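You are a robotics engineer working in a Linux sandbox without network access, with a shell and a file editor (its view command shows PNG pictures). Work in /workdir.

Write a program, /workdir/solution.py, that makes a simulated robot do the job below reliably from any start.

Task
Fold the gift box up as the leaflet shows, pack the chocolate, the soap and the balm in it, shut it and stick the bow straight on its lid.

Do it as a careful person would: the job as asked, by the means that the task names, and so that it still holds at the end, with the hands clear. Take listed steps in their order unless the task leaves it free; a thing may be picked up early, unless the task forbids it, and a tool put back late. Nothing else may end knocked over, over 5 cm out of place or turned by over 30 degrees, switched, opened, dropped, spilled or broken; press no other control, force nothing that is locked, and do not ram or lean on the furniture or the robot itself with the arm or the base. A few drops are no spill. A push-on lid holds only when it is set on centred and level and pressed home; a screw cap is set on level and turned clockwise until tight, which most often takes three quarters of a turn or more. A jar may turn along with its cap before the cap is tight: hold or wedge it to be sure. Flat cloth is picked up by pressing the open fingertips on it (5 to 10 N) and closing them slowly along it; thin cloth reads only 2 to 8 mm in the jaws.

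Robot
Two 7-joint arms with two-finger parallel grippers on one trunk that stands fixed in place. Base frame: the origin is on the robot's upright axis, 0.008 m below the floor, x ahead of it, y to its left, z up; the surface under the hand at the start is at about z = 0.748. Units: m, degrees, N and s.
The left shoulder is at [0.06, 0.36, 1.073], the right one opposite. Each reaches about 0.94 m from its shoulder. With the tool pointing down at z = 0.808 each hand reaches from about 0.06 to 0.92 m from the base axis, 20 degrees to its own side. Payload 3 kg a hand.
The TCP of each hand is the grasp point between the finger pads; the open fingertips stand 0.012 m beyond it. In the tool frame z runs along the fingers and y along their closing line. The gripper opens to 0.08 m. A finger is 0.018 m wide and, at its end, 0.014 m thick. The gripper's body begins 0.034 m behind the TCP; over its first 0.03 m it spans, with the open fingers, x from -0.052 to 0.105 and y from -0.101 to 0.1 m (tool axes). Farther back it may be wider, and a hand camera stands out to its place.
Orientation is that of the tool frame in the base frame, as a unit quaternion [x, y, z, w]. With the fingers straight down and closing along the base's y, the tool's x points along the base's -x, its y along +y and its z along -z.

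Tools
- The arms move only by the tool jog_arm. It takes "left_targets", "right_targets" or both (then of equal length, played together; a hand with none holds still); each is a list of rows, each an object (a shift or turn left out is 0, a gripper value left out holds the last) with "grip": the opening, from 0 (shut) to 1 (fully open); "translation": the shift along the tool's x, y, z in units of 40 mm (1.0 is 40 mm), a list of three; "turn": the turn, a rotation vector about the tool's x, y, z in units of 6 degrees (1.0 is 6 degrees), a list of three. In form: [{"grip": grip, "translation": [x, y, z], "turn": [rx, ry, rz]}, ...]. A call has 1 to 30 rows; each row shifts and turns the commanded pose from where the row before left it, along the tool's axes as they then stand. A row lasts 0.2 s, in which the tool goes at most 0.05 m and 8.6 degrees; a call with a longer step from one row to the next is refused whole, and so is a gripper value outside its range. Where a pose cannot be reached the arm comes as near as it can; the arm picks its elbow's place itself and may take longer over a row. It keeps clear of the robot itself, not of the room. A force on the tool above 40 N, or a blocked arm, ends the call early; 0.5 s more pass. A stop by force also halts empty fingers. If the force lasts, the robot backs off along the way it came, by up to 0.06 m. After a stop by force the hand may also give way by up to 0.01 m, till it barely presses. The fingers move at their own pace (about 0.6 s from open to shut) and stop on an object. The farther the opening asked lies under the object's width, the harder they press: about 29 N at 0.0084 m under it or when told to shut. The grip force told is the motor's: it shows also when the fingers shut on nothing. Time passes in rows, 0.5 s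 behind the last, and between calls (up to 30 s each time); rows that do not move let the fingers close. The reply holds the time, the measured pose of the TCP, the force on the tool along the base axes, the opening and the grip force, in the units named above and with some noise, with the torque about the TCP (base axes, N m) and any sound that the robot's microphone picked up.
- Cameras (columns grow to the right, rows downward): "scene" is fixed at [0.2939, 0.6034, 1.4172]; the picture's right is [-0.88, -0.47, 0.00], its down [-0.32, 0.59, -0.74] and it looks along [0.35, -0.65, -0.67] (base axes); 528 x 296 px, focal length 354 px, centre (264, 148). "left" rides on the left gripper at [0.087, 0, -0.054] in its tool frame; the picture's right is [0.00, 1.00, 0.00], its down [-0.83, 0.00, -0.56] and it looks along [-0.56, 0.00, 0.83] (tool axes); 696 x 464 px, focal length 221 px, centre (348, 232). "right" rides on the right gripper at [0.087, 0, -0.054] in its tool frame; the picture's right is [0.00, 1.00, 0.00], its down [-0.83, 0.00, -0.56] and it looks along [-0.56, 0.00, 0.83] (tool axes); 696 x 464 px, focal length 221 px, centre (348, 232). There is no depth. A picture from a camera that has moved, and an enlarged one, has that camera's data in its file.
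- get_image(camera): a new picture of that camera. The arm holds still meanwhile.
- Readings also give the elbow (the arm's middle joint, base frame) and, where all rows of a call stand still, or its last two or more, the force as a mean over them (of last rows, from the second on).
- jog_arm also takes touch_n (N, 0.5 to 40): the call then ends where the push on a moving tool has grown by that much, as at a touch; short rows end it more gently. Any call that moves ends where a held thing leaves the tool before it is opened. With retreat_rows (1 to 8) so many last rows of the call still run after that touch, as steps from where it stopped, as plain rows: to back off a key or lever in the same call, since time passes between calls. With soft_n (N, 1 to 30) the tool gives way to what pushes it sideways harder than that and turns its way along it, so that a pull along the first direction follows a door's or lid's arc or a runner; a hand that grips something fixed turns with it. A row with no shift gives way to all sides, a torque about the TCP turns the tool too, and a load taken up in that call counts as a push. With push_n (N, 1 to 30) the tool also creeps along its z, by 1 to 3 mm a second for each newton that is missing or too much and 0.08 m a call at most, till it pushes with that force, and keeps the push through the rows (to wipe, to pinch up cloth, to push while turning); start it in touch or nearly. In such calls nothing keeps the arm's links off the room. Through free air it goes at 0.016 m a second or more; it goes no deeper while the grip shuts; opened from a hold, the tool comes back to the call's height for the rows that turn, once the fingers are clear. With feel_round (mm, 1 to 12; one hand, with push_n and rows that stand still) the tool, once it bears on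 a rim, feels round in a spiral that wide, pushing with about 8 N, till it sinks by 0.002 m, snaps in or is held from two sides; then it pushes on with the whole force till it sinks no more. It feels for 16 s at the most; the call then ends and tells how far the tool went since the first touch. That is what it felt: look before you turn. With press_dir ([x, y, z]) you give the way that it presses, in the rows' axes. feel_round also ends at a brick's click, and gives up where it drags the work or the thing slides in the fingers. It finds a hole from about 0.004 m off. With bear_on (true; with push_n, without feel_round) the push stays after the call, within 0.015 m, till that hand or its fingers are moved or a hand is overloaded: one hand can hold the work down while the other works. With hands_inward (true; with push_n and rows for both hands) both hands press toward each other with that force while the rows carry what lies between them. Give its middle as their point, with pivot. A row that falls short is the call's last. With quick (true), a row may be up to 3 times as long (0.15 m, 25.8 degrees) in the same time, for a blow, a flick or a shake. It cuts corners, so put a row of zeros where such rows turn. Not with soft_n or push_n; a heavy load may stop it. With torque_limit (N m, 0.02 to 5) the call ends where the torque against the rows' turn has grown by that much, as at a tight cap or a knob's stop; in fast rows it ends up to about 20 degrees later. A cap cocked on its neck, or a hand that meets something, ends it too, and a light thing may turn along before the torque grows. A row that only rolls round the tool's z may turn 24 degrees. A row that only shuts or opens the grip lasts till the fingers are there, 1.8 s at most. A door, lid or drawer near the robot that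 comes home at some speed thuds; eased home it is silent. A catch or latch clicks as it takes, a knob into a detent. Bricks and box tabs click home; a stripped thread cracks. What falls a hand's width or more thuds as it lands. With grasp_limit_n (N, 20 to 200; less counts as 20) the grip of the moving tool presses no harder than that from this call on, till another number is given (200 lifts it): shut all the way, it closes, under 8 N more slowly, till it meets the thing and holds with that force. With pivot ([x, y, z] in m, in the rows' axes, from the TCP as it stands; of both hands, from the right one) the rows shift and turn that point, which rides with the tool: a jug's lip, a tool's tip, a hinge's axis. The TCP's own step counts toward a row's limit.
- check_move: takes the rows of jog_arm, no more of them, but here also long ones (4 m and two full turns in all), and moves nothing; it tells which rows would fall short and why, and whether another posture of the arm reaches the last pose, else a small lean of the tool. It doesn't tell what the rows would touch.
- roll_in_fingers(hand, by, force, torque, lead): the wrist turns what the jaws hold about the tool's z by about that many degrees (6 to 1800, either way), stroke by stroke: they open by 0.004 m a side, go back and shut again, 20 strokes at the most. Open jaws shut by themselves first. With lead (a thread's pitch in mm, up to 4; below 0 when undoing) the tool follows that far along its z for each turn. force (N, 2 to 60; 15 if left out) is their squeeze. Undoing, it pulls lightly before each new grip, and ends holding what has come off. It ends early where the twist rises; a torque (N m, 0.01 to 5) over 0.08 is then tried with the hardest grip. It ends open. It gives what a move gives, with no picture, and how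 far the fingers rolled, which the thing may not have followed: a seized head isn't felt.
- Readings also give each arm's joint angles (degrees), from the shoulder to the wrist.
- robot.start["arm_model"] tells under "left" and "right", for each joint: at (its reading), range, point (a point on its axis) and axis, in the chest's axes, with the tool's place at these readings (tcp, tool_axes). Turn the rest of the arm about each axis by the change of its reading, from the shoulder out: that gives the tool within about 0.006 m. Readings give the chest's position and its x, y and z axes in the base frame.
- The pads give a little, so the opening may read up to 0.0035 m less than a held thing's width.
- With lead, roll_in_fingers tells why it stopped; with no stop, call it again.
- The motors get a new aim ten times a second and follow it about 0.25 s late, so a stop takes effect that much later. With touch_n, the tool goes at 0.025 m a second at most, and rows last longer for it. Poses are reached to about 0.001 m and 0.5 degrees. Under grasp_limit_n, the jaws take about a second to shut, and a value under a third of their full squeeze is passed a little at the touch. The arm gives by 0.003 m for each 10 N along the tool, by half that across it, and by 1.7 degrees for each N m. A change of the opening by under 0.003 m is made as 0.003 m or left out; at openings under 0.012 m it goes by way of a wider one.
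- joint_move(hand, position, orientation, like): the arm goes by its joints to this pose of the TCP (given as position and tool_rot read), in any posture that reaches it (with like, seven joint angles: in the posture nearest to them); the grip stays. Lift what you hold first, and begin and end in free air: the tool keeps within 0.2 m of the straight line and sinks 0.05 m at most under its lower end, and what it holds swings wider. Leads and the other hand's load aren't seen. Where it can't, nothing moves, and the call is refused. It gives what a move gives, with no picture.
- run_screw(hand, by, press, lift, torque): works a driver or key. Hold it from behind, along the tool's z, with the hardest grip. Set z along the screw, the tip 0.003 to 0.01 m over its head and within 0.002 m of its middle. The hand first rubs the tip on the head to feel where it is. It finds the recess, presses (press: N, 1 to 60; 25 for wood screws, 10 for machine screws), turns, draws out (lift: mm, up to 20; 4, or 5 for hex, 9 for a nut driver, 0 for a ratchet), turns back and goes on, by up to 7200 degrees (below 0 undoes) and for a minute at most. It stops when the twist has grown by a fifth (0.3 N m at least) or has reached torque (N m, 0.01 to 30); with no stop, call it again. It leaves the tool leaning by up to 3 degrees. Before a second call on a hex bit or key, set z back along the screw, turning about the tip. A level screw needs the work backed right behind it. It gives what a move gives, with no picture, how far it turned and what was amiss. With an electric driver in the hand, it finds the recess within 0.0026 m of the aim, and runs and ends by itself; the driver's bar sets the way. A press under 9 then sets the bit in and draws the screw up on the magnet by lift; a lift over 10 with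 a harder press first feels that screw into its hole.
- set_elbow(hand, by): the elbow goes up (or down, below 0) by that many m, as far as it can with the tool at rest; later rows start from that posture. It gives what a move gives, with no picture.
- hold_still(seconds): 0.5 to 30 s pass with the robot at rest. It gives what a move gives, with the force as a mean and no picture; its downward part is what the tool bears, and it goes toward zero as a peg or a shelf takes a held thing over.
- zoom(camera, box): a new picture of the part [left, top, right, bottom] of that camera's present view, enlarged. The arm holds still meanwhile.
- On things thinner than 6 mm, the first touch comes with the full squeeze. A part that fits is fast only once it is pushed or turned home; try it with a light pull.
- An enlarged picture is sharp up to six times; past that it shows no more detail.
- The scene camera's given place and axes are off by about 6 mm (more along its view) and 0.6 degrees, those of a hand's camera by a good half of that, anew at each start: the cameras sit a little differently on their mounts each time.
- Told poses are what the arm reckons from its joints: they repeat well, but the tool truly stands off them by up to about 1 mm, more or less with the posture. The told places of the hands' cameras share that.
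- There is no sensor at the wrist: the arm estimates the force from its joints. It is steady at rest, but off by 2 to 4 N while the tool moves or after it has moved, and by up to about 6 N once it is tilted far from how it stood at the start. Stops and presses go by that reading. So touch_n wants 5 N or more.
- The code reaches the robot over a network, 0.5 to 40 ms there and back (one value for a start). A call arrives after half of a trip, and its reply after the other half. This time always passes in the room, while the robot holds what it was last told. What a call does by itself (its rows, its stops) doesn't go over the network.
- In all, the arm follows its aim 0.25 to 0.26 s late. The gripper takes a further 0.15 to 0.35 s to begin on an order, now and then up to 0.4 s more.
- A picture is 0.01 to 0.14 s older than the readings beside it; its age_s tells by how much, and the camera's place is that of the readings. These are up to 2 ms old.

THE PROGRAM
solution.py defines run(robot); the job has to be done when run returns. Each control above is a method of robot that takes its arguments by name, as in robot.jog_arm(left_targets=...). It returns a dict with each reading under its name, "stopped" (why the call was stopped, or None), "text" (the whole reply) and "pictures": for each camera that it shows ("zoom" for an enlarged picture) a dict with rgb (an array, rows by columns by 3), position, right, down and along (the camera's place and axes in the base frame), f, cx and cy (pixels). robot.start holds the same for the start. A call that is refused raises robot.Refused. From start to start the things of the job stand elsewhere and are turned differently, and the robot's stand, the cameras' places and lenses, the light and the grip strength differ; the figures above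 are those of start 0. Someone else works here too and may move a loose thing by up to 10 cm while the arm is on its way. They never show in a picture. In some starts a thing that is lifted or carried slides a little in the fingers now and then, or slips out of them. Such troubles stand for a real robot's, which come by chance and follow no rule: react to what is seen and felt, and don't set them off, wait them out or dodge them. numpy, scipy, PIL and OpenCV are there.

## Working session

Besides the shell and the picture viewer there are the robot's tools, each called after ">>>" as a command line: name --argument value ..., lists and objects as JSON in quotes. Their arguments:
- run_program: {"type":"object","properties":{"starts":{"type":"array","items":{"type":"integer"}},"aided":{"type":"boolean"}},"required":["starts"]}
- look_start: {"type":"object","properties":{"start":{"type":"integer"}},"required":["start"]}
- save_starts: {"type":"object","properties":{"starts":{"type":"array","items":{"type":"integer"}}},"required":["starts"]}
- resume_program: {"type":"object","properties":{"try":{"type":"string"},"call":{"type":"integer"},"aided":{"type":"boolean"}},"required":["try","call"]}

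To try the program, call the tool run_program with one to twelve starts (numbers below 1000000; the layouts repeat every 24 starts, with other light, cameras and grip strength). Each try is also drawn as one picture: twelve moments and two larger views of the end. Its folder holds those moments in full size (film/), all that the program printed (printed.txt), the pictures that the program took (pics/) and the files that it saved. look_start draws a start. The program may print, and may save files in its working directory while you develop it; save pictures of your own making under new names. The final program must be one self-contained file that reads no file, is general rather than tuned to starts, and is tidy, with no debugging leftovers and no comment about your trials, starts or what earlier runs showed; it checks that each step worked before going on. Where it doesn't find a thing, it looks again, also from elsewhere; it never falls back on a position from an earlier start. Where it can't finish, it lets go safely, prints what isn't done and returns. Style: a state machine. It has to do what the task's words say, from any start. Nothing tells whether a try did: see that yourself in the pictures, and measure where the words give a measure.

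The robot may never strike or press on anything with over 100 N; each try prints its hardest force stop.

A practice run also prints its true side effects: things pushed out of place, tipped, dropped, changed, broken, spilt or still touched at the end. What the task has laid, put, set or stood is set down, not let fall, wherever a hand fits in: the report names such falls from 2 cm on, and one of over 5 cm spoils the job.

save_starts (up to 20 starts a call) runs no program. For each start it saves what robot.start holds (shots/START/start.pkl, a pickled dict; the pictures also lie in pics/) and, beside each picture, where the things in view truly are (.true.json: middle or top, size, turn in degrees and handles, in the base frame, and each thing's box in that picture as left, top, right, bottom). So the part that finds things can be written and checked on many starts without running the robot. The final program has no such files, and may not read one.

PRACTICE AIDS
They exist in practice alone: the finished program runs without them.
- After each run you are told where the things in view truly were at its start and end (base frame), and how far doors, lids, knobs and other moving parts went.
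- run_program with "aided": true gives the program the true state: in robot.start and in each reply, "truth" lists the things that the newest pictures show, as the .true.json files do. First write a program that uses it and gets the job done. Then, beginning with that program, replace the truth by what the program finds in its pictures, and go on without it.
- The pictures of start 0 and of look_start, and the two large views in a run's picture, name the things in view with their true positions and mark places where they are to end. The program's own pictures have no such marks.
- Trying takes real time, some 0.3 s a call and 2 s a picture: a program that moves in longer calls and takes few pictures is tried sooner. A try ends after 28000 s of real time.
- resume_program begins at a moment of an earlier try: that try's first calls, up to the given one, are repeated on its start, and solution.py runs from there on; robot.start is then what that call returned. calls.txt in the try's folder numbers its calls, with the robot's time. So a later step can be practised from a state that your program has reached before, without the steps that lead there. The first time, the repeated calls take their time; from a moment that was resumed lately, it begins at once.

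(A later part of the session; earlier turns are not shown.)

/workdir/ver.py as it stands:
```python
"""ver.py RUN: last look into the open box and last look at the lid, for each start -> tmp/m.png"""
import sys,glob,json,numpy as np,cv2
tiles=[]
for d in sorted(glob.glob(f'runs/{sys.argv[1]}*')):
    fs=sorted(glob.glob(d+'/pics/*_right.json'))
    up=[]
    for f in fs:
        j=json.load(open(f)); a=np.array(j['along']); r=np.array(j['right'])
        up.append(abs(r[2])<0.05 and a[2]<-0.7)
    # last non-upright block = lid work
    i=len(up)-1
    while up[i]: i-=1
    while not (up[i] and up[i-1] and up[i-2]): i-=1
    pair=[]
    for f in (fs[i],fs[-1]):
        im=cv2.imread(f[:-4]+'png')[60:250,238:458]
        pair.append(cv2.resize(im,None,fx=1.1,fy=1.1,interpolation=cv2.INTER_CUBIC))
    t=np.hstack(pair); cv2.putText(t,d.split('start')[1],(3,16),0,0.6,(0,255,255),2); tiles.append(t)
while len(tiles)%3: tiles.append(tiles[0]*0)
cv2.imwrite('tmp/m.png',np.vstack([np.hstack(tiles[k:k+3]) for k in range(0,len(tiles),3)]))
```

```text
truly, at the start (base frame, m): gift box middle [0.603, 0.24, 0.742], turned -92.0 degrees; chocolate middle [0.561, -0.175, 0.757], turned -83.0 degrees; gift box inside top [0.607, 0.24, 0.743], turned -92.0 degrees; soap middle [0.536, -0.091, 0.758], turned -83.0 degrees; balm middle [0.63, -0.079, 0.757], turned -83.0 degrees; bow middle [0.714, -0.142, 0.76], turned -83.0 degrees; gift box left outer wall middle [0.607, 0.356, 0.742], turned to -0.0 degrees (shut 90.0, open 0.0); gift box left wall top middle [0.608, 0.389, 0.742], turned to 0.0 degrees (shut 90.0, open 0.0); gift box left inner wall middle [0.609, 0.42, 0.742], turned to 0.0 degrees (shut 90.0, open 0.0); gift box left front ear middle [0.522, 0.351, 0.742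], turned to -0.0 degrees (shut 90.0, open 0.0); gift box left back ear middle [0.691, 0.345, 0.742], turned to 0.0 degrees (shut 90.0, open 0.0); gift box front wall middle [0.517, 0.243, 0.742], turned to 0.0 degrees (shut 90.0, open 0.0); gift box back wall middle [0.689, 0.237, 0.742], turned to -0.0 degrees (shut 90.0, open 0.0); gift board middle [0.626, -0.123, 0.745], turned -83.0 degrees; gift box left lid wing middle [0.779, 0.334, 0.742], turned to 0.0 degrees (shut 90.0, open 0.0); gift box lid middle [0.773, 0.234, 0.742], turned to 0.0 degrees (shut 90.0, open 0.0)
truly, at the end (base frame, m): bow middle [0.561, 0.135, 0.812], turned -88.0 degrees; gift board middle [0.625, -0.121, 0.745], turned -82.0 degrees; gift box right wall top middle [0.562, 0.069, 0.802], turned to 89.6 degrees (shut 90.0, open 0.0); gift box left wall top middle [0.557, 0.236, 0.802], turned to 90.6 degrees (shut 90.0, open 0.0); gift box right outer wall middle [0.562, 0.066, 0.772], turned to 89.6 degrees (shut 90.0, open 0.0); gift box left outer wall middle [0.556, 0.238, 0.772], turned to 89.6 degrees (shut 90.0, open 0.0); gift box right lid wing middle [0.562, 0.074, 0.777], turned to 88.4 degrees (shut 90.0, open 0.0); gift box left lid wing middle [0.556, 0.231, 0.777], turned to 88.2 degrees (shut 90.0, open 0.0); gift box right inner wall middle [0.562, 0.071, 0.772], turned to 90.3 degrees (shut 90.0, open 0.0); gift box left inner wall middle [0.557, 0.234, 0.772], turned to 89.5 degrees (shut 90.0, open 0.0); gift box lid middle [0.56, 0.152, 0.8], turned to 91.4 degrees (shut 90.0, open 0.0); gift box front wall middle [0.503, 0.151, 0.771], turned to 89.4 degrees (shut 90.0, open 0.0); gift box tuck flap middle [0.505, 0.151, 0.771], turned to 88.1 degrees (shut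 90.0, open 0.0); gift box back wall middle [0.615, 0.154, 0.772], turned to 90.7 degrees (shut 90.0, open 0.0)
truly, parts that move: gift box left outer wall turns from 90 (shut) to 0 (open) degrees: -0 at the start, -1.4 to 90.4 on the way, 89.6 at the end; gift box left wall top turns from 90 (shut) to 0 (open) degrees: 0 at the start, 0 to 103.7 on the way, 90.6 at the end; gift box left inner wall turns from 90 (shut) to 0 (open) degrees: 0 at the start, 0 to 104.3 on the way, 89.5 at the end; gift box left front ear turns from 90 (shut) to 0 (open) degrees: -0 at the start, -0 to 137.2 on the way, 89.5 at the end; gift box left back ear turns from 90 (shut) to 0 (open) degrees: 0 at the start, -1.1 to 149.4 on the way, 89.5 at the end; gift box front wall turns from 90 (shut) to 0 (open) degrees: 0 at the start, -4.1 to 90.2 on the way, 89.4 at the end; gift box back wall turns from 90 (shut) to 0 (open) degrees: -0 at the start, -0.7 to 141.9 on the way, 90.7 at the end; gift box left lid wing turns from 90 (shut) to 0 (open) degrees: 0 at the start, 0 to 121.8 on the way, 88.2 at the end

start 120007: the program ran to its end; ended at 535 s after 301 calls; force stops 0; side effects: none; picture: runs/086_start120007/film.png
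truly, at the start (base frame, m): gift box middle [0.611, 0.29, 0.738], turned -119.0 degrees; chocolate middle [0.579, -0.146, 0.753], turned -94.0 degrees; gift box inside top [0.615, 0.288, 0.739], turned -119.0 degrees; soap middle [0.57, -0.059, 0.754], turned -94.0 degrees; balm middle [0.665, -0.065, 0.754], turned -94.0 degrees; bow middle [0.735, -0.143, 0.756], turned -94.0 degrees; gift box right outer wall middle [0.554, 0.189, 0.738], turned to -0.0 degrees (shut 90.0, open 0.0); gift box front wall middle [0.537, 0.332, 0.738], turned to 0.0 degrees (shut 90.0, open 0.0); gift box back wall middle [0.686, 0.247, 0.738], turned to -0.0 degrees (shut 90.0, open 0.0); gift box right front ear middle [0.485, 0.237, 0.738], turned to -0.0 degrees (shut 90.0, open 0.0); gift box right wall top middle [0.538, 0.161, 0.738], turned to 0.0 degrees (shut 90.0, open 0.0); gift box right back ear middle [0.631, 0.154, 0.738], turned to 0.0 degrees (shut 90.0, open 0.0); gift box right inner wall middle [0.523, 0.133, 0.738], turned to 0.0 degrees (shut 90.0, open 0.0); gift box left outer wall middle [0.668, 0.391, 0.738], turned to -0.0 degrees (shut 90.0, open 0.0); gift box left front ear middle [0.591, 0.425, 0.738], turned to -0.0 degrees (shut 90.0, open 0.0); gift box left back ear middle [0.738, 0.342, 0.738], turned to 0.0 degrees (shut 90.0, open 0.0)
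truly, at the end (base frame, m): bow middle [0.565, 0.122, 0.808], turned -81.0 degrees; gift board middle [0.652, -0.107, 0.741], turned -94.0 degrees; gift box right wall top middle [0.572, 0.058, 0.798], turned to 89.8 degrees (shut 90.0, open 0.0); gift box left wall top middle [0.551, 0.224, 0.798], turned to 89.8 degrees (shut 90.0, open 0.0); gift box right outer wall middle [0.573, 0.056, 0.768], turned to 89.6 degrees (shut 90.0, open 0.0); gift box left outer wall middle [0.55, 0.227, 0.768], turned to 89.6 degrees (shut 90.0, open 0.0); gift box right lid wing middle [0.571, 0.064, 0.773], turned to 88.4 degrees (shut 90.0, open 0.0); gift box left lid wing middle [0.551, 0.219, 0.773], turned to 88.2 degrees (shut 90.0, open 0.0); gift box right inner wall middle [0.572, 0.061, 0.769], turned to 90.1 degrees (shut 90.0, open 0.0); gift box left inner wall middle [0.551, 0.222, 0.769], turned to 90.3 degrees (shut 90.0, open 0.0); gift box lid middle [0.562, 0.141, 0.796], turned to 91.4 degrees (shut 90.0, open 0.0); gift box front wall middle [0.506, 0.134, 0.768], turned to 89.4 degrees (shut 90.0, open 0.0); gift box tuck flap middle [0.508, 0.134, 0.767], turned to 88.2 degrees (shut 90.0, open 0.0); gift box back wall middle [0.617, 0.148, 0.768], turned to 90.8 degrees (shut 90.0, open 0.0)
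truly, parts that move: gift box right outer wall turns from 90 (shut) to 0 (open) degrees: -0 at the start, -1.4 to 90.4 on the way, 89.6 at the end; gift box front wall turns from 90 (shut) to 0 (open) degrees: 0 at the start, -4.1 to 90.2 on the way, 89.4 at the end; gift box back wall turns from 90 (shut) to 0 (open) degrees: -0 at the start, -0.8 to 141.2 on the way, 90.8 at the end; gift box right front ear turns from 90 (shut) to 0 (open) degrees: -0 at the start, -0 to 136.3 on the way, 89.5 at the end; gift box right wall top turns from 90 (shut) to 0 (open) degrees: 0 at the start, -0.1 to 98.4 on the way, 89.8 at the end; gift box right back ear turns from 90 (shut) to 0 (open) degrees: 0 at the start, -4.3 to 147.6 on the way, 89.5 at the end; gift box right inner wall turns from 90 (shut) to 0 (open) degrees: 0 at the start, 0 to 105.1 on the way, 90.1 at the end; gift box left outer wall turns from 90 (shut) to 0 (open) degrees: -0 at the start, -1.2 to 90.4 on the way, 89.6 at the end

start 233339: the program ran to its end; ended at 532 s after 300 calls; force stops 0; side effects: none; picture: runs/086_start233339/film.png
truly, at the start (base frame, m): gift box middle [0.606, 0.251, 0.736], turned -84.0 degrees; chocolate middle [0.599, -0.227, 0.751], turned -81.0 degrees; gift box inside top [0.61, 0.251, 0.737], turned -84.0 degrees; soap middle [0.57, -0.144, 0.752], turned -81.0 degrees; balm middle [0.664, -0.129, 0.751], turned -81.0 degrees; bow middle [0.75, -0.189, 0.754], turned -81.0 degrees; gift box left outer wall middle [0.594, 0.366, 0.736], turned to -0.0 degrees (shut 90.0, open 0.0); gift box left wall top middle [0.591, 0.399, 0.736], turned to 0.0 degrees (shut 90.0, open 0.0); gift box left front ear middle [0.511, 0.35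, 0.736], turned to -0.0 degrees (shut 90.0, open 0.0); gift box left back ear middle [0.679, 0.367, 0.736], turned to 0.0 degrees (shut 90.0, open 0.0); gift box front wall middle [0.521, 0.242, 0.736], turned to 0.0 degrees (shut 90.0, open 0.0); gift box left inner wall middle [0.587, 0.43, 0.736], turned to 0.0 degrees (shut 90.0, open 0.0); gift box back wall middle [0.692, 0.26, 0.736], turned to -0.0 degrees (shut 90.0, open 0.0); gift box left lid wing middle [0.767, 0.368, 0.736], turned to 0.0 degrees (shut 90.0, open 0.0); gift box right outer wall middle [0.618, 0.136, 0.736], turned to -0.0 degrees (shut 90.0, open 0.0); gift box right front ear middle [0.533, 0.135, 0.736], turned to -0.0 degrees (shut 90.0, open 0.0)
truly, at the end (base frame, m): bow middle [0.552, 0.081, 0.806], turned -88.0 degrees; gift box left wall top middle [0.551, 0.184, 0.796], turned to 90.1 degrees (shut 90.0, open 0.0); gift box right wall top middle [0.553, 0.017, 0.796], turned to 90.3 degrees (shut 90.0, open 0.0); gift board middle [0.661, -0.172, 0.739], turned -80.0 degrees; gift box left outer wall middle [0.551, 0.186, 0.766], turned to 89.6 degrees (shut 90.0, open 0.0); gift box right outer wall middle [0.553, 0.014, 0.766], turned to 89.6 degrees (shut 90.0, open 0.0); gift box left lid wing middle [0.551, 0.179, 0.771], turned to 88.1 degrees (shut 90.0, open 0.0); gift box right lid wing middle [0.553, 0.022, 0.771], turned to 88.4 degrees (shut 90.0, open 0.0); gift box left inner wall middle [0.552, 0.182, 0.767], turned to 90.1 degrees (shut 90.0, open 0.0); gift box right inner wall middle [0.553, 0.019, 0.766], turned to 89.6 degrees (shut 90.0, open 0.0); gift box lid middle [0.553, 0.1, 0.794], turned to 91.5 degrees (shut 90.0, open 0.0); gift box front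 wall middle [0.496, 0.1, 0.766], turned to 89.4 degrees (shut 90.0, open 0.0); gift box back wall middle [0.608, 0.101, 0.766], turned to 90.7 degrees (shut 90.0, open 0.0)
truly, parts that move: gift box left outer wall turns from 90 (shut) to 0 (open) degrees: -0 at the start, -1.6 to 90.4 on the way, 89.6 at the end; gift box left wall top turns from 90 (shut) to 0 (open) degrees: 0 at the start, 0 to 103.4 on the way, 90.1 at the end; gift box left front ear turns from 90 (shut) to 0 (open) degrees: -0 at the start, -0 to 137.2 on the way, 89.5 at the end; gift box left back ear turns from 90 (shut) to 0 (open) degrees: 0 at the start, -1.1 to 147.8 on the way, 89.5 at the end; gift box front wall turns from 90 (shut) to 0 (open) degrees: 0 at the start, -4.1 to 90.2 on the way, 89.4 at the end; gift box left inner wall turns from 90 (shut) to 0 (open) degrees: 0 at the start, 0 to 102.5 on the way, 90.1 at the end; gift box back wall turns from 90 (shut) to 0 (open) degrees: -0 at the start, -0.7 to 141.9 on the way, 90.7 at the end; gift box left lid wing turns from 90 (shut) to 0 (open) degrees: 0 at the start, 0 to 116.8 on the way, 88.1 at the end

start 345680: the program ran to its end; ended at 539 s after 300 calls; force stops 0; side effects: none; picture: runs/086_start345680/film.png
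truly, at the start (base frame, m): gift box middle [0.588, 0.176, 0.735], turned -76.0 degrees; chocolate middle [0.544, -0.227, 0.75], turned -113.0 degrees; gift box inside top [0.592, 0.177, 0.736], turned -76.0 degrees; soap middle [0.564, -0.142, 0.751], turned -113.0 degrees; balm middle [0.652, -0.179, 0.751], turned -113.0 degrees; bow middle [0.692, -0.276, 0.754], turned -113.0 degrees; gift box front wall middle [0.505, 0.155, 0.735], turned to 0.0 degrees (shut 90.0, open 0.0); gift box left front ear middle [0.48, 0.261, 0.735], turned to -0.0 degrees (shut 90.0, open 0.0); gift box left outer wall middle [0.56, 0.289, 0.735], turned to -0.0 degrees (shut 90.0, open 0.0); gift box left wall top middle [0.553, 0.32, 0.735], turned to 0.0 degrees (shut 90.0, open 0.0); gift box back wall middle [0.672, 0.196, 0.735], turned to -0.0 degrees (shut 90.0, open 0.0); gift box left back ear middle [0.644, 0.301, 0.735], turned to 0.0 degrees (shut 90.0, open 0.0); gift box right front ear middle [0.532, 0.051, 0.735], turned to -0.0 degrees (shut 90.0, open 0.0); gift box left inner wall middle [0.545, 0.351, 0.735], turned to 0.0 degrees (shut 90.0, open 0.0); gift box right outer wall middle [0.616, 0.063, 0.735], turned to -0.0 degrees (shut 90.0, open 0.0); gift board middle [0.626, -0.215, 0.738], turned -113.0 degrees
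truly, at the end (base frame, m): bow middle [0.561, 0.049, 0.805], turned -85.0 degrees; gift board middle [0.625, -0.215, 0.738], turned -113.0 degrees; gift box left wall top middle [0.552, 0.154, 0.795], turned to 90.6 degrees (shut 90.0, open 0.0); gift box right wall top middle [0.568, -0.013, 0.795], turned to 90.4 degrees (shut 90.0, open 0.0); gift box left outer wall middle [0.552, 0.156, 0.765], turned to 89.6 degrees (shut 90.0, open 0.0); gift box left lid wing middle [0.552, 0.148, 0.771], turned to 88.1 degrees (shut 90.0, open 0.0); gift box left inner wall middle [0.552, 0.151, 0.766], turned to 89.5 degrees (shut 90.0, open 0.0); gift box right outer wall middle [0.568, -0.015, 0.765], turned to 89.6 degrees (shut 90.0, open 0.0); gift box right lid wing middle [0.567, -0.007, 0.771], turned to 88.4 degrees (shut 90.0, open 0.0); gift box right inner wall middle [0.567, -0.01, 0.766], turned to 89.4 degrees (shut 90.0, open 0.0); gift box lid middle [0.56, 0.07, 0.793], turned to 91.5 degrees (shut 90.0, open 0.0); gift box front wall middle [0.504, 0.065, 0.765], turned to 89.4 degrees (shut 90.0, open 0.0); gift box tuck flap middle [0.506, 0.065, 0.764], turned to 88.0 degrees (shut 90.0, open 0.0); gift box back wall middle [0.615, 0.076, 0.765], turned to 90.7 degrees (shut 90.0, open 0.0)
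truly, parts that move: gift box front wall turns from 90 (shut) to 0 (open) degrees: 0 at the start, -4.2 to 90.6 on the way, 89.4 at the end; gift box left front ear turns from 90 (shut) to 0 (open) degrees: -0 at the start, -0 to 137.7 on the way, 89.5 at the end; gift box left outer wall turns from 90 (shut) to 0 (open) degrees: -0 at the start, -1.4 to 90.4 on the way, 89.6 at the end; gift box left wall top turns from 90 (shut) to 0 (open) degrees: 0 at the start, 0 to 103.5 on the way, 90.6 at the end; gift box back wall turns from 90 (shut) to 0 (open) degrees: -0 at the start, -0.7 to 141.7 on the way, 90.7 at the end; gift box left back ear turns from 90 (shut) to 0 (open) degrees: 0 at the start, -1.1 to 149.2 on the way, 89.5 at the end; gift box right front ear turns from 90 (shut) to 0 (open) degrees: -0 at the start, -0 to 137.6 on the way, 89.5 at the end; gift box left inner wall turns from 90 (shut) to 0 (open) degrees: 0 at the start, 0 to 101.4 on the way, 89.5 at the end

start 456790: the program ran to its end; ended at 548 s after 315 calls; force stops 0; side effects: none; picture: runs/086_start456790/film.png
truly, at the start (base frame, m): gift box middle [0.625, 0.227, 0.746], turned -83.0 degrees; chocolate middle [0.678, -0.197, 0.761], turned -83.0 degrees; gift box inside top [0.629, 0.228, 0.747], turned -83.0 degrees; soap middle [0.653, -0.113, 0.762], turned -83.0 degrees; balm middle [0.747, -0.102, 0.762], turned -83.0 degrees; bow middle [0.83, -0.165, 0.765], turned -83.0 degrees; gift box left outer wall middle [0.611, 0.342, 0.746], turned to -0.0 degrees (shut 90.0, open 0.0); gift box left wall top middle [0.607, 0.374, 0.746], turned to 0.0 degrees (shut 90.0, open 0.0); gift box left front ear middle [0.528, 0.324, 0.746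], turned to -0.0 degrees (shut 90.0, open 0.0); gift box left back ear middle [0.695, 0.345, 0.746], turned to 0.0 degrees (shut 90.0, open 0.0); gift box front wall middle [0.54, 0.216, 0.746], turned to 0.0 degrees (shut 90.0, open 0.0); gift box back wall middle [0.711, 0.238, 0.746], turned to -0.0 degrees (shut 90.0, open 0.0); gift box left inner wall middle [0.603, 0.406, 0.746], turned to 0.0 degrees (shut 90.0, open 0.0); gift box right outer wall middle [0.64, 0.112, 0.746], turned to -0.0 degrees (shut 90.0, open 0.0); gift box left lid wing middle [0.784, 0.348, 0.746], turned to 0.0 degrees (shut 90.0, open 0.0); gift box lid middle [0.795, 0.249, 0.746], turned to -0.0 degrees (shut 90.0, open 0.0)
truly, at the end (base frame, m): bow middle [0.564, 0.118, 0.817], turned -85.0 degrees; gift box left wall top middle [0.556, 0.221, 0.807], turned to 89.5 degrees (shut 90.0, open 0.0); gift box right wall top middle [0.57, 0.054, 0.806], turned to 91.4 degrees (shut 90.0, open 0.0); gift box left outer wall middle [0.555, 0.223, 0.777], turned to 89.6 degrees (shut 90.0, open 0.0); gift box left lid wing middle [0.556, 0.215, 0.782], turned to 88.1 degrees (shut 90.0, open 0.0); gift box right outer wall middle [0.571, 0.052, 0.777], turned to 89.6 degrees (shut 90.0, open 0.0); gift box left inner wall middle [0.556, 0.218, 0.777], turned to 90.7 degrees (shut 90.0, open 0.0); gift box right lid wing middle [0.57, 0.06, 0.782], turned to 88.4 degrees (shut 90.0, open 0.0); gift box right inner wall middle [0.57, 0.057, 0.777], turned to 88.5 degrees (shut 90.0, open 0.0); gift board middle [0.743, -0.146, 0.749], turned -83.0 degrees; gift box lid middle [0.563, 0.138, 0.804], turned to 91.5 degrees (shut 90.0, open 0.0); gift box front wall middle [0.507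, 0.133, 0.776], turned to 89.5 degrees (shut 90.0, open 0.0); gift box tuck flap middle [0.509, 0.133, 0.775], turned to 88.1 degrees (shut 90.0, open 0.0); gift box back wall middle [0.618, 0.142, 0.777], turned to 90.7 degrees (shut 90.0, open 0.0)
truly, parts that move: gift box left outer wall turns from 90 (shut) to 0 (open) degrees: -0 at the start, -1.3 to 90.4 on the way, 89.6 at the end; gift box left wall top turns from 90 (shut) to 0 (open) degrees: 0 at the start, 0 to 103.2 on the way, 89.5 at the end; gift box left front ear turns from 90 (shut) to 0 (open) degrees: -0 at the start, -0 to 137.7 on the way, 89.5 at the end; gift box left back ear turns from 90 (shut) to 0 (open) degrees: 0 at the start, -1.2 to 149.7 on the way, 89.5 at the end; gift box front wall turns from 90 (shut) to 0 (open) degrees: 0 at the start, -4.1 to 90.5 on the way, 89.5 at the end; gift box back wall turns from 90 (shut) to 0 (open) degrees: -0 at the start, -0.7 to 141.8 on the way, 90.7 at the end; gift box left inner wall turns from 90 (shut) to 0 (open) degrees: 0 at the start, 0 to 106.7 on the way, 90.7 at the end; gift box right outer wall turns from 90 (shut) to 0 (open) degrees: -0 at the start, -1.6 to 90.4 on the way, 89.6 at the end

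start 567901: the program ran to its end; ended at 569 s after 327 calls; force stops 7, the hardest at 40 N; side effects: none; picture: runs/086_start567901/film.png
truly, at the start (base frame, m): gift box middle [0.629, 0.231, 0.738], turned -62.0 degrees; chocolate middle [0.596, -0.168, 0.753], turned -96.0 degrees; gift box inside top [0.633, 0.232, 0.739], turned -62.0 degrees; soap middle [0.591, -0.081, 0.754], turned -96.0 degrees; balm middle [0.685, -0.091, 0.754], turned -96.0 degrees; bow middle [0.752, -0.172, 0.756], turned -96.0 degrees; gift board middle [0.671, -0.133, 0.741], turned -96.0 degrees; gift box left outer wall middle [0.575, 0.333, 0.738], turned to 0.0 degrees (shut 90.0, open 0.0); gift box left back ear middle [0.653, 0.366, 0.738], turned to 0.0 degrees (shut 90.0, open 0.0); gift box back wall middle [0.705, 0.271, 0.738], turned to -0.0 degrees (shut 90.0, open 0.0); gift box left wall top middle [0.559, 0.361, 0.738], turned to -0.0 degrees (shut 90.0, open 0.0); gift box left front ear middle [0.504, 0.286, 0.738], turned to 0.0 degrees (shut 90.0, open 0.0); gift box front wall middle [0.554, 0.19, 0.738], turned to 0.0 degrees (shut 90.0, open 0.0); gift box left inner wall middle [0.544, 0.389, 0.738], turned to 0.0 degrees (shut 90.0, open 0.0); gift box left lid wing middle [0.734, 0.4, 0.738], turned to 0.0 degrees (shut 90.0, open 0.0); gift box lid middle [0.78, 0.311, 0.738], turned to 0.0 degrees (shut 90.0, open 0.0)
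truly, at the end (base frame, m): bow middle [0.564, 0.147, 0.808], turned -86.0 degrees; gift board middle [0.67, -0.133, 0.741], turned -96.0 degrees; gift box left wall top middle [0.556, 0.249, 0.798], turned to 91.4 degrees (shut 90.0, open 0.0); gift box right wall top middle [0.569, 0.082, 0.798], turned to 90.8 degrees (shut 90.0, open 0.0); gift box left outer wall middle [0.556, 0.251, 0.768], turned to 89.6 degrees (shut 90.0, open 0.0); gift box right outer wall middle [0.569, 0.08, 0.768], turned to 89.6 degrees (shut 90.0, open 0.0); gift box left lid wing middle [0.556, 0.243, 0.774], turned to 88.1 degrees (shut 90.0, open 0.0); gift box right lid wing middle [0.568, 0.087, 0.774], turned to 88.4 degrees (shut 90.0, open 0.0); gift box left inner wall middle [0.556, 0.246, 0.769], turned to 88.7 degrees (shut 90.0, open 0.0); gift box right inner wall middle [0.569, 0.084, 0.769], turned to 89.1 degrees (shut 90.0, open 0.0); gift box lid middle [0.563, 0.165, 0.796], turned to 91.5 degrees (shut 90.0, open 0.0); gift box front wall middle [0.506, 0.161, 0.768], turned to 89.4 degrees (shut 90.0, open 0.0); gift box tuck flap middle [0.508, 0.161, 0.767], turned to 88.0 degrees (shut 90.0, open 0.0); gift box back wall middle [0.618, 0.17, 0.768], turned to 90.7 degrees (shut 90.0, open 0.0)
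truly, parts that move: gift box left outer wall turns from 90 (shut) to 0 (open) degrees: 0 at the start, -1.6 to 90.4 on the way, 89.6 at the end; gift box left back ear turns from 90 (shut) to 0 (open) degrees: 0 at the start, -1.1 to 147.3 on the way, 89.5 at the end; gift box back wall turns from 90 (shut) to 0 (open) degrees: -0 at the start, -0.7 to 141.9 on the way, 90.7 at the end; gift box left wall top turns from 90 (shut) to 0 (open) degrees: -0 at the start, -0 to 103.8 on the way, 91.4 at the end; gift box left front ear turns from 90 (shut) to 0 (open) degrees: 0 at the start, 0 to 137.2 on the way, 89.5 at the end; gift box front wall turns from 90 (shut) to 0 (open) degrees: 0 at the start, -4 to 90.1 on the way, 89.4 at the end; gift box left inner wall turns from 90 (shut) to 0 (open) degrees: 0 at the start, 0 to 104.1 on the way, 88.7 at the end; gift box left lid wing turns from 90 (shut) to 0 (open) degrees: 0 at the start, 0 to 122.7 on the way, 88.1 at the end
slide_blank: stopped in row 2 (left hand): the force on the tool passed its limit at 40 N

start 679012: the program ran to its end; ended at 537 s after 300 calls; force stops 0; side effects: none; picture: runs/086_start679012/film.png
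truly, at the start (base frame, m): gift box middle [0.582, 0.233, 0.745], turned -92.0 degrees; chocolate middle [0.572, -0.167, 0.76], turned -105.0 degrees; gift box inside top [0.586, 0.233, 0.746], turned -92.0 degrees; soap middle [0.579, -0.08, 0.761], turned -105.0 degrees; balm middle [0.671, -0.104, 0.76], turned -105.0 degrees; bow middle [0.725, -0.193, 0.763], turned -105.0 degrees; gift box left outer wall middle [0.587, 0.349, 0.745], turned to -0.0 degrees (shut 90.0, open 0.0); gift board middle [0.651, -0.143, 0.748], turned -105.0 degrees; gift box front wall middle [0.497, 0.237, 0.745], turned to 0.0 degrees (shut 90.0, open 0.0); gift box left front ear middle [0.502, 0.345, 0.745], turned to -0.0 degrees (shut 90.0, open 0.0); gift box left wall top middle [0.588, 0.382, 0.745], turned to 0.0 degrees (shut 90.0, open 0.0); gift box back wall middle [0.668, 0.23, 0.745], turned to -0.0 degrees (shut 90.0, open 0.0); gift box left back ear middle [0.671, 0.338, 0.745], turned to 0.0 degrees (shut 90.0, open 0.0); gift box left inner wall middle [0.589, 0.413, 0.745], turned to 0.0 degrees (shut 90.0, open 0.0); gift box right outer wall middle [0.578, 0.118, 0.745], turned to -0.0 degrees (shut 90.0, open 0.0); gift box right front ear middle [0.494, 0.129, 0.745], turned to -0.0 degrees (shut 90.0, open 0.0)
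truly, at the end (base frame, m): bow middle [0.566, 0.14, 0.815], turned -87.0 degrees; gift board middle [0.651, -0.143, 0.748], turned -105.0 degrees; gift box left wall top middle [0.558, 0.243, 0.805], turned to 90.4 degrees (shut 90.0, open 0.0); gift box right wall top middle [0.569, 0.076, 0.805], turned to 91.5 degrees (shut 90.0, open 0.0); gift box left outer wall middle [0.558, 0.246, 0.775], turned to 89.6 degrees (shut 90.0, open 0.0); gift box right outer wall middle [0.569, 0.074, 0.775], turned to 89.6 degrees (shut 90.0, open 0.0); gift box left lid wing middle [0.558, 0.238, 0.78], turned to 88.1 degrees (shut 90.0, open 0.0); gift box left inner wall middle [0.558, 0.241, 0.775], turned to 89.7 degrees (shut 90.0, open 0.0); gift box right lid wing middle [0.569, 0.082, 0.78], turned to 88.4 degrees (shut 90.0, open 0.0); gift box right inner wall middle [0.569, 0.079, 0.775], turned to 88.4 degrees (shut 90.0, open 0.0); gift box lid middle [0.564, 0.16, 0.803], turned to 91.5 degrees (shut 90.0, open 0.0); gift box front wall middle [0.508, 0.156, 0.775], turned to 89.4 degrees (shut 90.0, open 0.0); gift box tuck flap middle [0.51, 0.156, 0.774], turned to 88.0 degrees (shut 90.0, open 0.0); gift box back wall middle [0.619, 0.163, 0.775], turned to 90.7 degrees (shut 90.0, open 0.0)
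truly, parts that move: gift box left outer wall turns from 90 (shut) to 0 (open) degrees: -0 at the start, -1.7 to 90.4 on the way, 89.6 at the end; gift box front wall turns from 90 (shut) to 0 (open) degrees: 0 at the start, -3.8 to 90.4 on the way, 89.4 at the end; gift box left front ear turns from 90 (shut) to 0 (open) degrees: -0 at the start, -0 to 137.7 on the way, 89.5 at the end; gift box left wall top turns from 90 (shut) to 0 (open) degrees: 0 at the start, 0 to 103.3 on the way, 90.4 at the end; gift box back wall turns from 90 (shut) to 0 (open) degrees: -0 at the start, -1.2 to 142.2 on the way, 90.7 at the end; gift box left back ear turns from 90 (shut) to 0 (open) degrees: 0 at the start, -1.1 to 149.6 on the way, 89.5 at the end; gift box left inner wall turns from 90 (shut) to 0 (open) degrees: 0 at the start, 0 to 103.5 on the way, 89.7 at the end; gift box right outer wall turns from 90 (shut) to 0 (open) degrees: -0 at the start, -2.4 to 90.4 on the way, 89.6 at the end

start 790123: the program ran to its end; ended at 533 s after 308 calls; force stops 1, the hardest at 40 N; side effects: none; picture: runs/086_start790123/film.png
truly, at the start (base frame, m): gift box middle [0.6, 0.074, 0.741], turned -84.0 degrees; chocolate middle [0.636, -0.328, 0.756], turned -71.0 degrees; gift box inside top [0.604, 0.075, 0.742], turned -84.0 degrees; soap middle [0.594, -0.251, 0.757], turned -71.0 degrees; balm middle [0.684, -0.221, 0.757], turned -71.0 degrees; bow middle [0.779, -0.266, 0.76], turned -71.0 degrees; gift box left outer wall middle [0.588, 0.19, 0.741], turned to -0.0 degrees (shut 90.0, open 0.0); gift box back wall middle [0.686, 0.083, 0.741], turned to -0.0 degrees (shut 90.0, open 0.0); gift box left back ear middle [0.673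, 0.191, 0.741], turned to 0.0 degrees (shut 90.0, open 0.0); gift box left wall top middle [0.584, 0.222, 0.741], turned to 0.0 degrees (shut 90.0, open 0.0); gift box front wall middle [0.515, 0.065, 0.741], turned to 0.0 degrees (shut 90.0, open 0.0); gift box left front ear middle [0.505, 0.173, 0.741], turned to -0.0 degrees (shut 90.0, open 0.0); gift box left inner wall middle [0.581, 0.254, 0.741], turned to 0.0 degrees (shut 90.0, open 0.0); gift box right outer wall middle [0.612, -0.041, 0.741], turned to -0.0 degrees (shut 90.0, open 0.0); gift box lid middle [0.77, 0.092, 0.741], turned to -0.0 degrees (shut 90.0, open 0.0); gift board middle [0.689, -0.265, 0.744], turned -71.0 degrees
truly, at the end (base frame, m): bow middle [0.566, 0.016, 0.812], turned -88.0 degrees; gift box left wall top middle [0.561, 0.119, 0.801], turned to 91.4 degrees (shut 90.0, open 0.0); gift box right wall top middle [0.569, -0.048, 0.801], turned to 90.3 degrees (shut 90.0, open 0.0); gift board middle [0.688, -0.265, 0.744], turned -71.0 degrees; gift box left outer wall middle [0.561, 0.121, 0.772], turned to 89.6 degrees (shut 90.0, open 0.0); gift box right outer wall middle [0.569, -0.05, 0.772], turned to 89.6 degrees (shut 90.0, open 0.0); gift box left lid wing middle [0.561, 0.114, 0.777], turned to 88.1 degrees (shut 90.0, open 0.0); gift box right lid wing middle [0.568, -0.043, 0.777], turned to 88.4 degrees (shut 90.0, open 0.0); gift box left inner wall middle [0.561, 0.117, 0.772], turned to 88.8 degrees (shut 90.0, open 0.0); gift box right inner wall middle [0.569, -0.046, 0.772], turned to 89.6 degrees (shut 90.0, open 0.0); gift box lid middle [0.565, 0.036, 0.799], turned to 91.4 degrees (shut 90.0, open 0.0); gift box front wall middle [0.509, 0.033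, 0.771], turned to 89.3 degrees (shut 90.0, open 0.0); gift box tuck flap middle [0.511, 0.033, 0.77], turned to 88.1 degrees (shut 90.0, open 0.0); gift box back wall middle [0.62, 0.038, 0.771], turned to 90.7 degrees (shut 90.0, open 0.0)
truly, parts that move: gift box left outer wall turns from 90 (shut) to 0 (open) degrees: -0 at the start, -1.2 to 90.4 on the way, 89.6 at the end; gift box back wall turns from 90 (shut) to 0 (open) degrees: -0 at the start, -1.2 to 141.3 on the way, 90.7 at the end; gift box left back ear turns from 90 (shut) to 0 (open) degrees: 0 at the start, -1.1 to 149.1 on the way, 89.5 at the end; gift box left wall top turns from 90 (shut) to 0 (open) degrees: 0 at the start, 0 to 103.8 on the way, 91.4 at the end; gift box front wall turns from 90 (shut) to 0 (open) degrees: 0 at the start, -3.7 to 90 on the way, 89.3 at the end; gift box left front ear turns from 90 (shut) to 0 (open) degrees: -0 at the start, -0 to 137.6 on the way, 89.5 at the end; gift box left inner wall turns from 90 (shut) to 0 (open) degrees: 0 at the start, 0 to 106.3 on the way, 88.8 at the end; gift box right outer wall turns from 90 (shut) to 0 (open) degrees: -0 at the start, -1.4 to 90.4 on the way, 89.6 at the end

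start 901233: the program ran to its end; ended at 543 s after 306 calls; force stops 0; side effects: none; picture: runs/086_start901233/film.png
truly, at the start (base frame, m): gift box middle [0.591, 0.204, 0.733], turned -109.0 degrees; chocolate middle [0.548, -0.192, 0.748], turned -92.0 degrees; gift box inside top [0.595, 0.203, 0.734], turned -109.0 degrees; soap middle [0.536, -0.105, 0.749], turned -92.0 degrees; balm middle [0.631, -0.109, 0.749], turned -92.0 degrees; bow middle [0.703, -0.185, 0.752], turned -92.0 degrees; gift board middle [0.619, -0.152, 0.736], turned -92.0 degrees; gift box left outer wall middle [0.628, 0.314, 0.733], turned to -0.0 degrees (shut 90.0, open 0.0); gift box left back ear middle [0.705, 0.28, 0.733], turned to 0.0 degrees (shut 90.0, open 0.0); gift box back wall middle [0.672, 0.177, 0.733], turned to -0.0 degrees (shut 90.0, open 0.0); gift box left wall top middle [0.638, 0.345, 0.733], turned to 0.0 degrees (shut 90.0, open 0.0); gift box left inner wall middle [0.648, 0.375, 0.733], turned to 0.0 degrees (shut 90.0, open 0.0); gift box left front ear middle [0.545, 0.333, 0.733], turned to -0.0 degrees (shut 90.0, open 0.0); gift box front wall middle [0.51, 0.231, 0.733], turned to 0.0 degrees (shut 90.0, open 0.0); gift box left lid wing middle [0.786, 0.244, 0.733], turned to 0.0 degrees (shut 90.0, open 0.0); gift box lid middle [0.753, 0.15, 0.733], turned to -0.0 degrees (shut 90.0, open 0.0)
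truly, at the end (base frame, m): bow middle [0.545, 0.078, 0.804], turned -81.0 degrees; gift board middle [0.619, -0.153, 0.736], turned -93.0 degrees; gift box left wall top middle [0.527, 0.181, 0.793], turned to 90.3 degrees (shut 90.0, open 0.0); gift box right wall top middle [0.554, 0.016, 0.793], turned to 90.4 degrees (shut 90.0, open 0.0); gift box left outer wall middle [0.527, 0.184, 0.764], turned to 89.6 degrees (shut 90.0, open 0.0); gift box right outer wall middle [0.554, 0.014, 0.764], turned to 89.6 degrees (shut 90.0, open 0.0); gift box left lid wing middle [0.528, 0.176, 0.769], turned to 88.1 degrees (shut 90.0, open 0.0); gift box right lid wing middle [0.553, 0.022, 0.769], turned to 88.4 degrees (shut 90.0, open 0.0); gift box left inner wall middle [0.527, 0.179, 0.764], turned to 89.8 degrees (shut 90.0, open 0.0); gift box right inner wall middle [0.554, 0.019, 0.764], turned to 89.5 degrees (shut 90.0, open 0.0); gift box lid middle [0.541, 0.099, 0.791], turned to 91.5 degrees (shut 90.0, open 0.0); gift box front wall middle [0.485, 0.09, 0.763], turned to 89.3 degrees (shut 90.0, open 0.0); gift box tuck flap middle [0.487, 0.09, 0.762], turned to 88.0 degrees (shut 90.0, open 0.0); gift box back wall middle [0.595, 0.108, 0.763], turned to 90.7 degrees (shut 90.0, open 0.0)
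truly, parts that move: gift box left outer wall turns from 90 (shut) to 0 (open) degrees: -0 at the start, -1.6 to 90.4 on the way, 89.6 at the end; gift box left back ear turns from 90 (shut) to 0 (open) degrees: 0 at the start, -1.2 to 149.2 on the way, 89.5 at the end; gift box back wall turns from 90 (shut) to 0 (open) degrees: -0 at the start, -0.7 to 142.6 on the way, 90.7 at the end; gift box left wall top turns from 90 (shut) to 0 (open) degrees: 0 at the start, 0 to 103.8 on the way, 90.3 at the end; gift box left inner wall turns from 90 (shut) to 0 (open) degrees: 0 at the start, 0 to 103.1 on the way, 89.8 at the end; gift box left front ear turns from 90 (shut) to 0 (open) degrees: -0 at the start, -0 to 137 on the way, 89.5 at the end; gift box front wall turns from 90 (shut) to 0 (open) degrees: 0 at the start, -4.1 to 90.3 on the way, 89.3 at the end; gift box left lid wing turns from 90 (shut) to 0 (open) degrees: 0 at the start, 0 to 118.6 on the way, 88.1 at the end
```

```bash
cd /workdir; python3 ver.py 086; diff solution.py runs/086_start146/solution.py && echo same; cat runs/086_*/printed.txt; python3 - <<'E'
import numpy as np
for s,b,w in [(146,-80,(543,287,573,118)),(147,-89,(562,182,563,10)),(50021,-87,(562,223,571,51)),(77314,-88,(556,238,562,66)),(120007,-81,(550,227,573,56)),(233339,-88,(551,186,553,14)),(345680,-85,(552,156,568,-15)),(456790,-85,(555,223,571,52)),(567901,-86,(556,251,569,80)),(679012,-87,(558,246,569,74)),(790123,-88,(561,121,569,-50)),(901233,-81,(527,184,554,14))]:
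    print(s, round(b-np.degrees(np.arctan2(w[3]-w[1],w[2]-w[0])),1), end='; ')
E
```

```text
same
slide_blank: stopped in row 2 (left hand): the force on the tool passed its limit at 40 N
146 -0.1; 147 0.7; 50021 0.0; 77314 0.0; 120007 1.3; 233339 1.3; 345680 -0.3; 456790 -0.3; 567901 -0.3; 679012 -0.7; 790123 -0.7; 901233 -0.0; 
```

View /workdir/tmp/m.png

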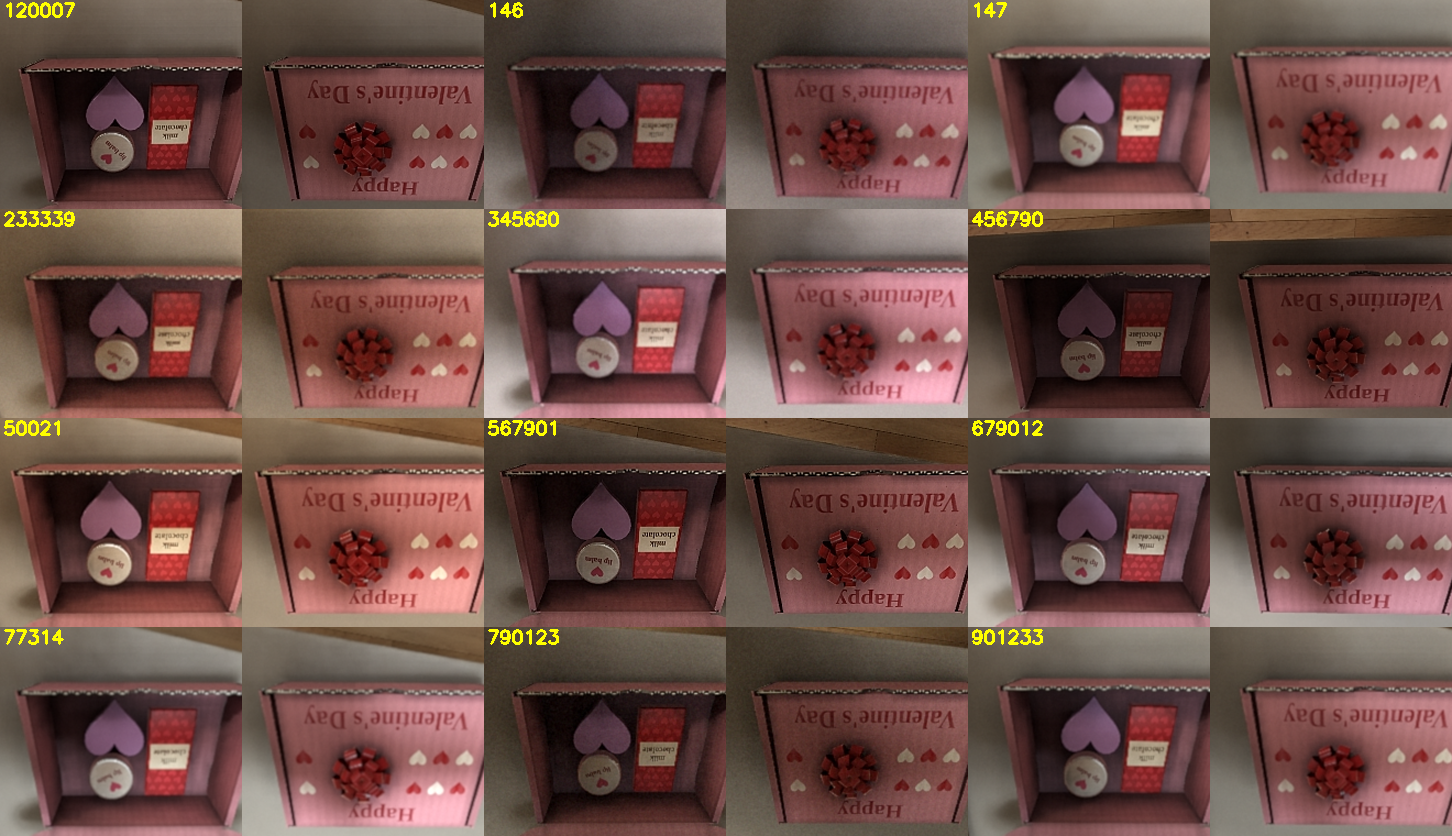

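View /workdir/runs/086_start567901/film.png

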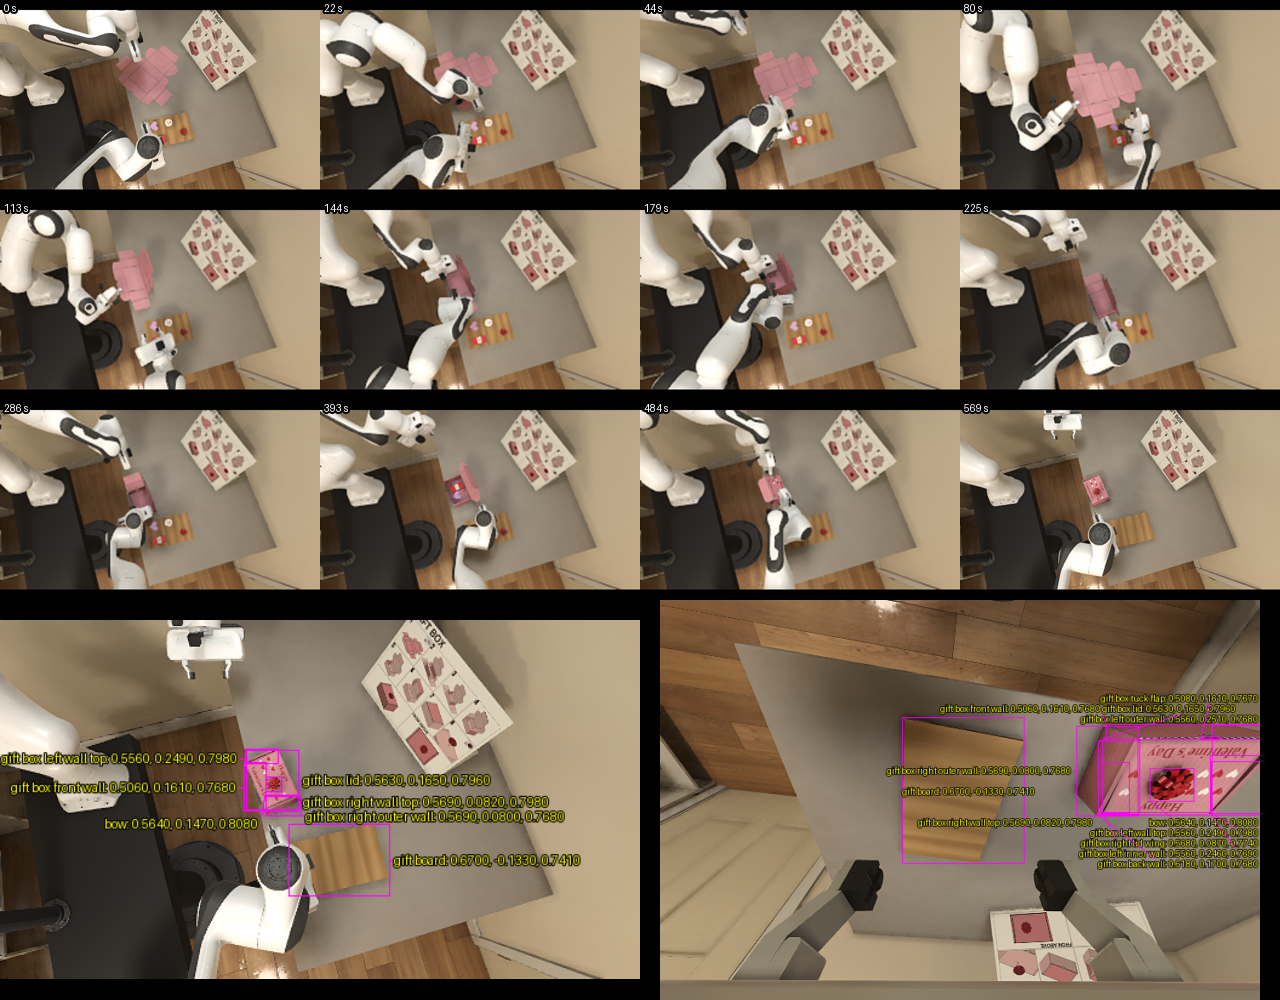

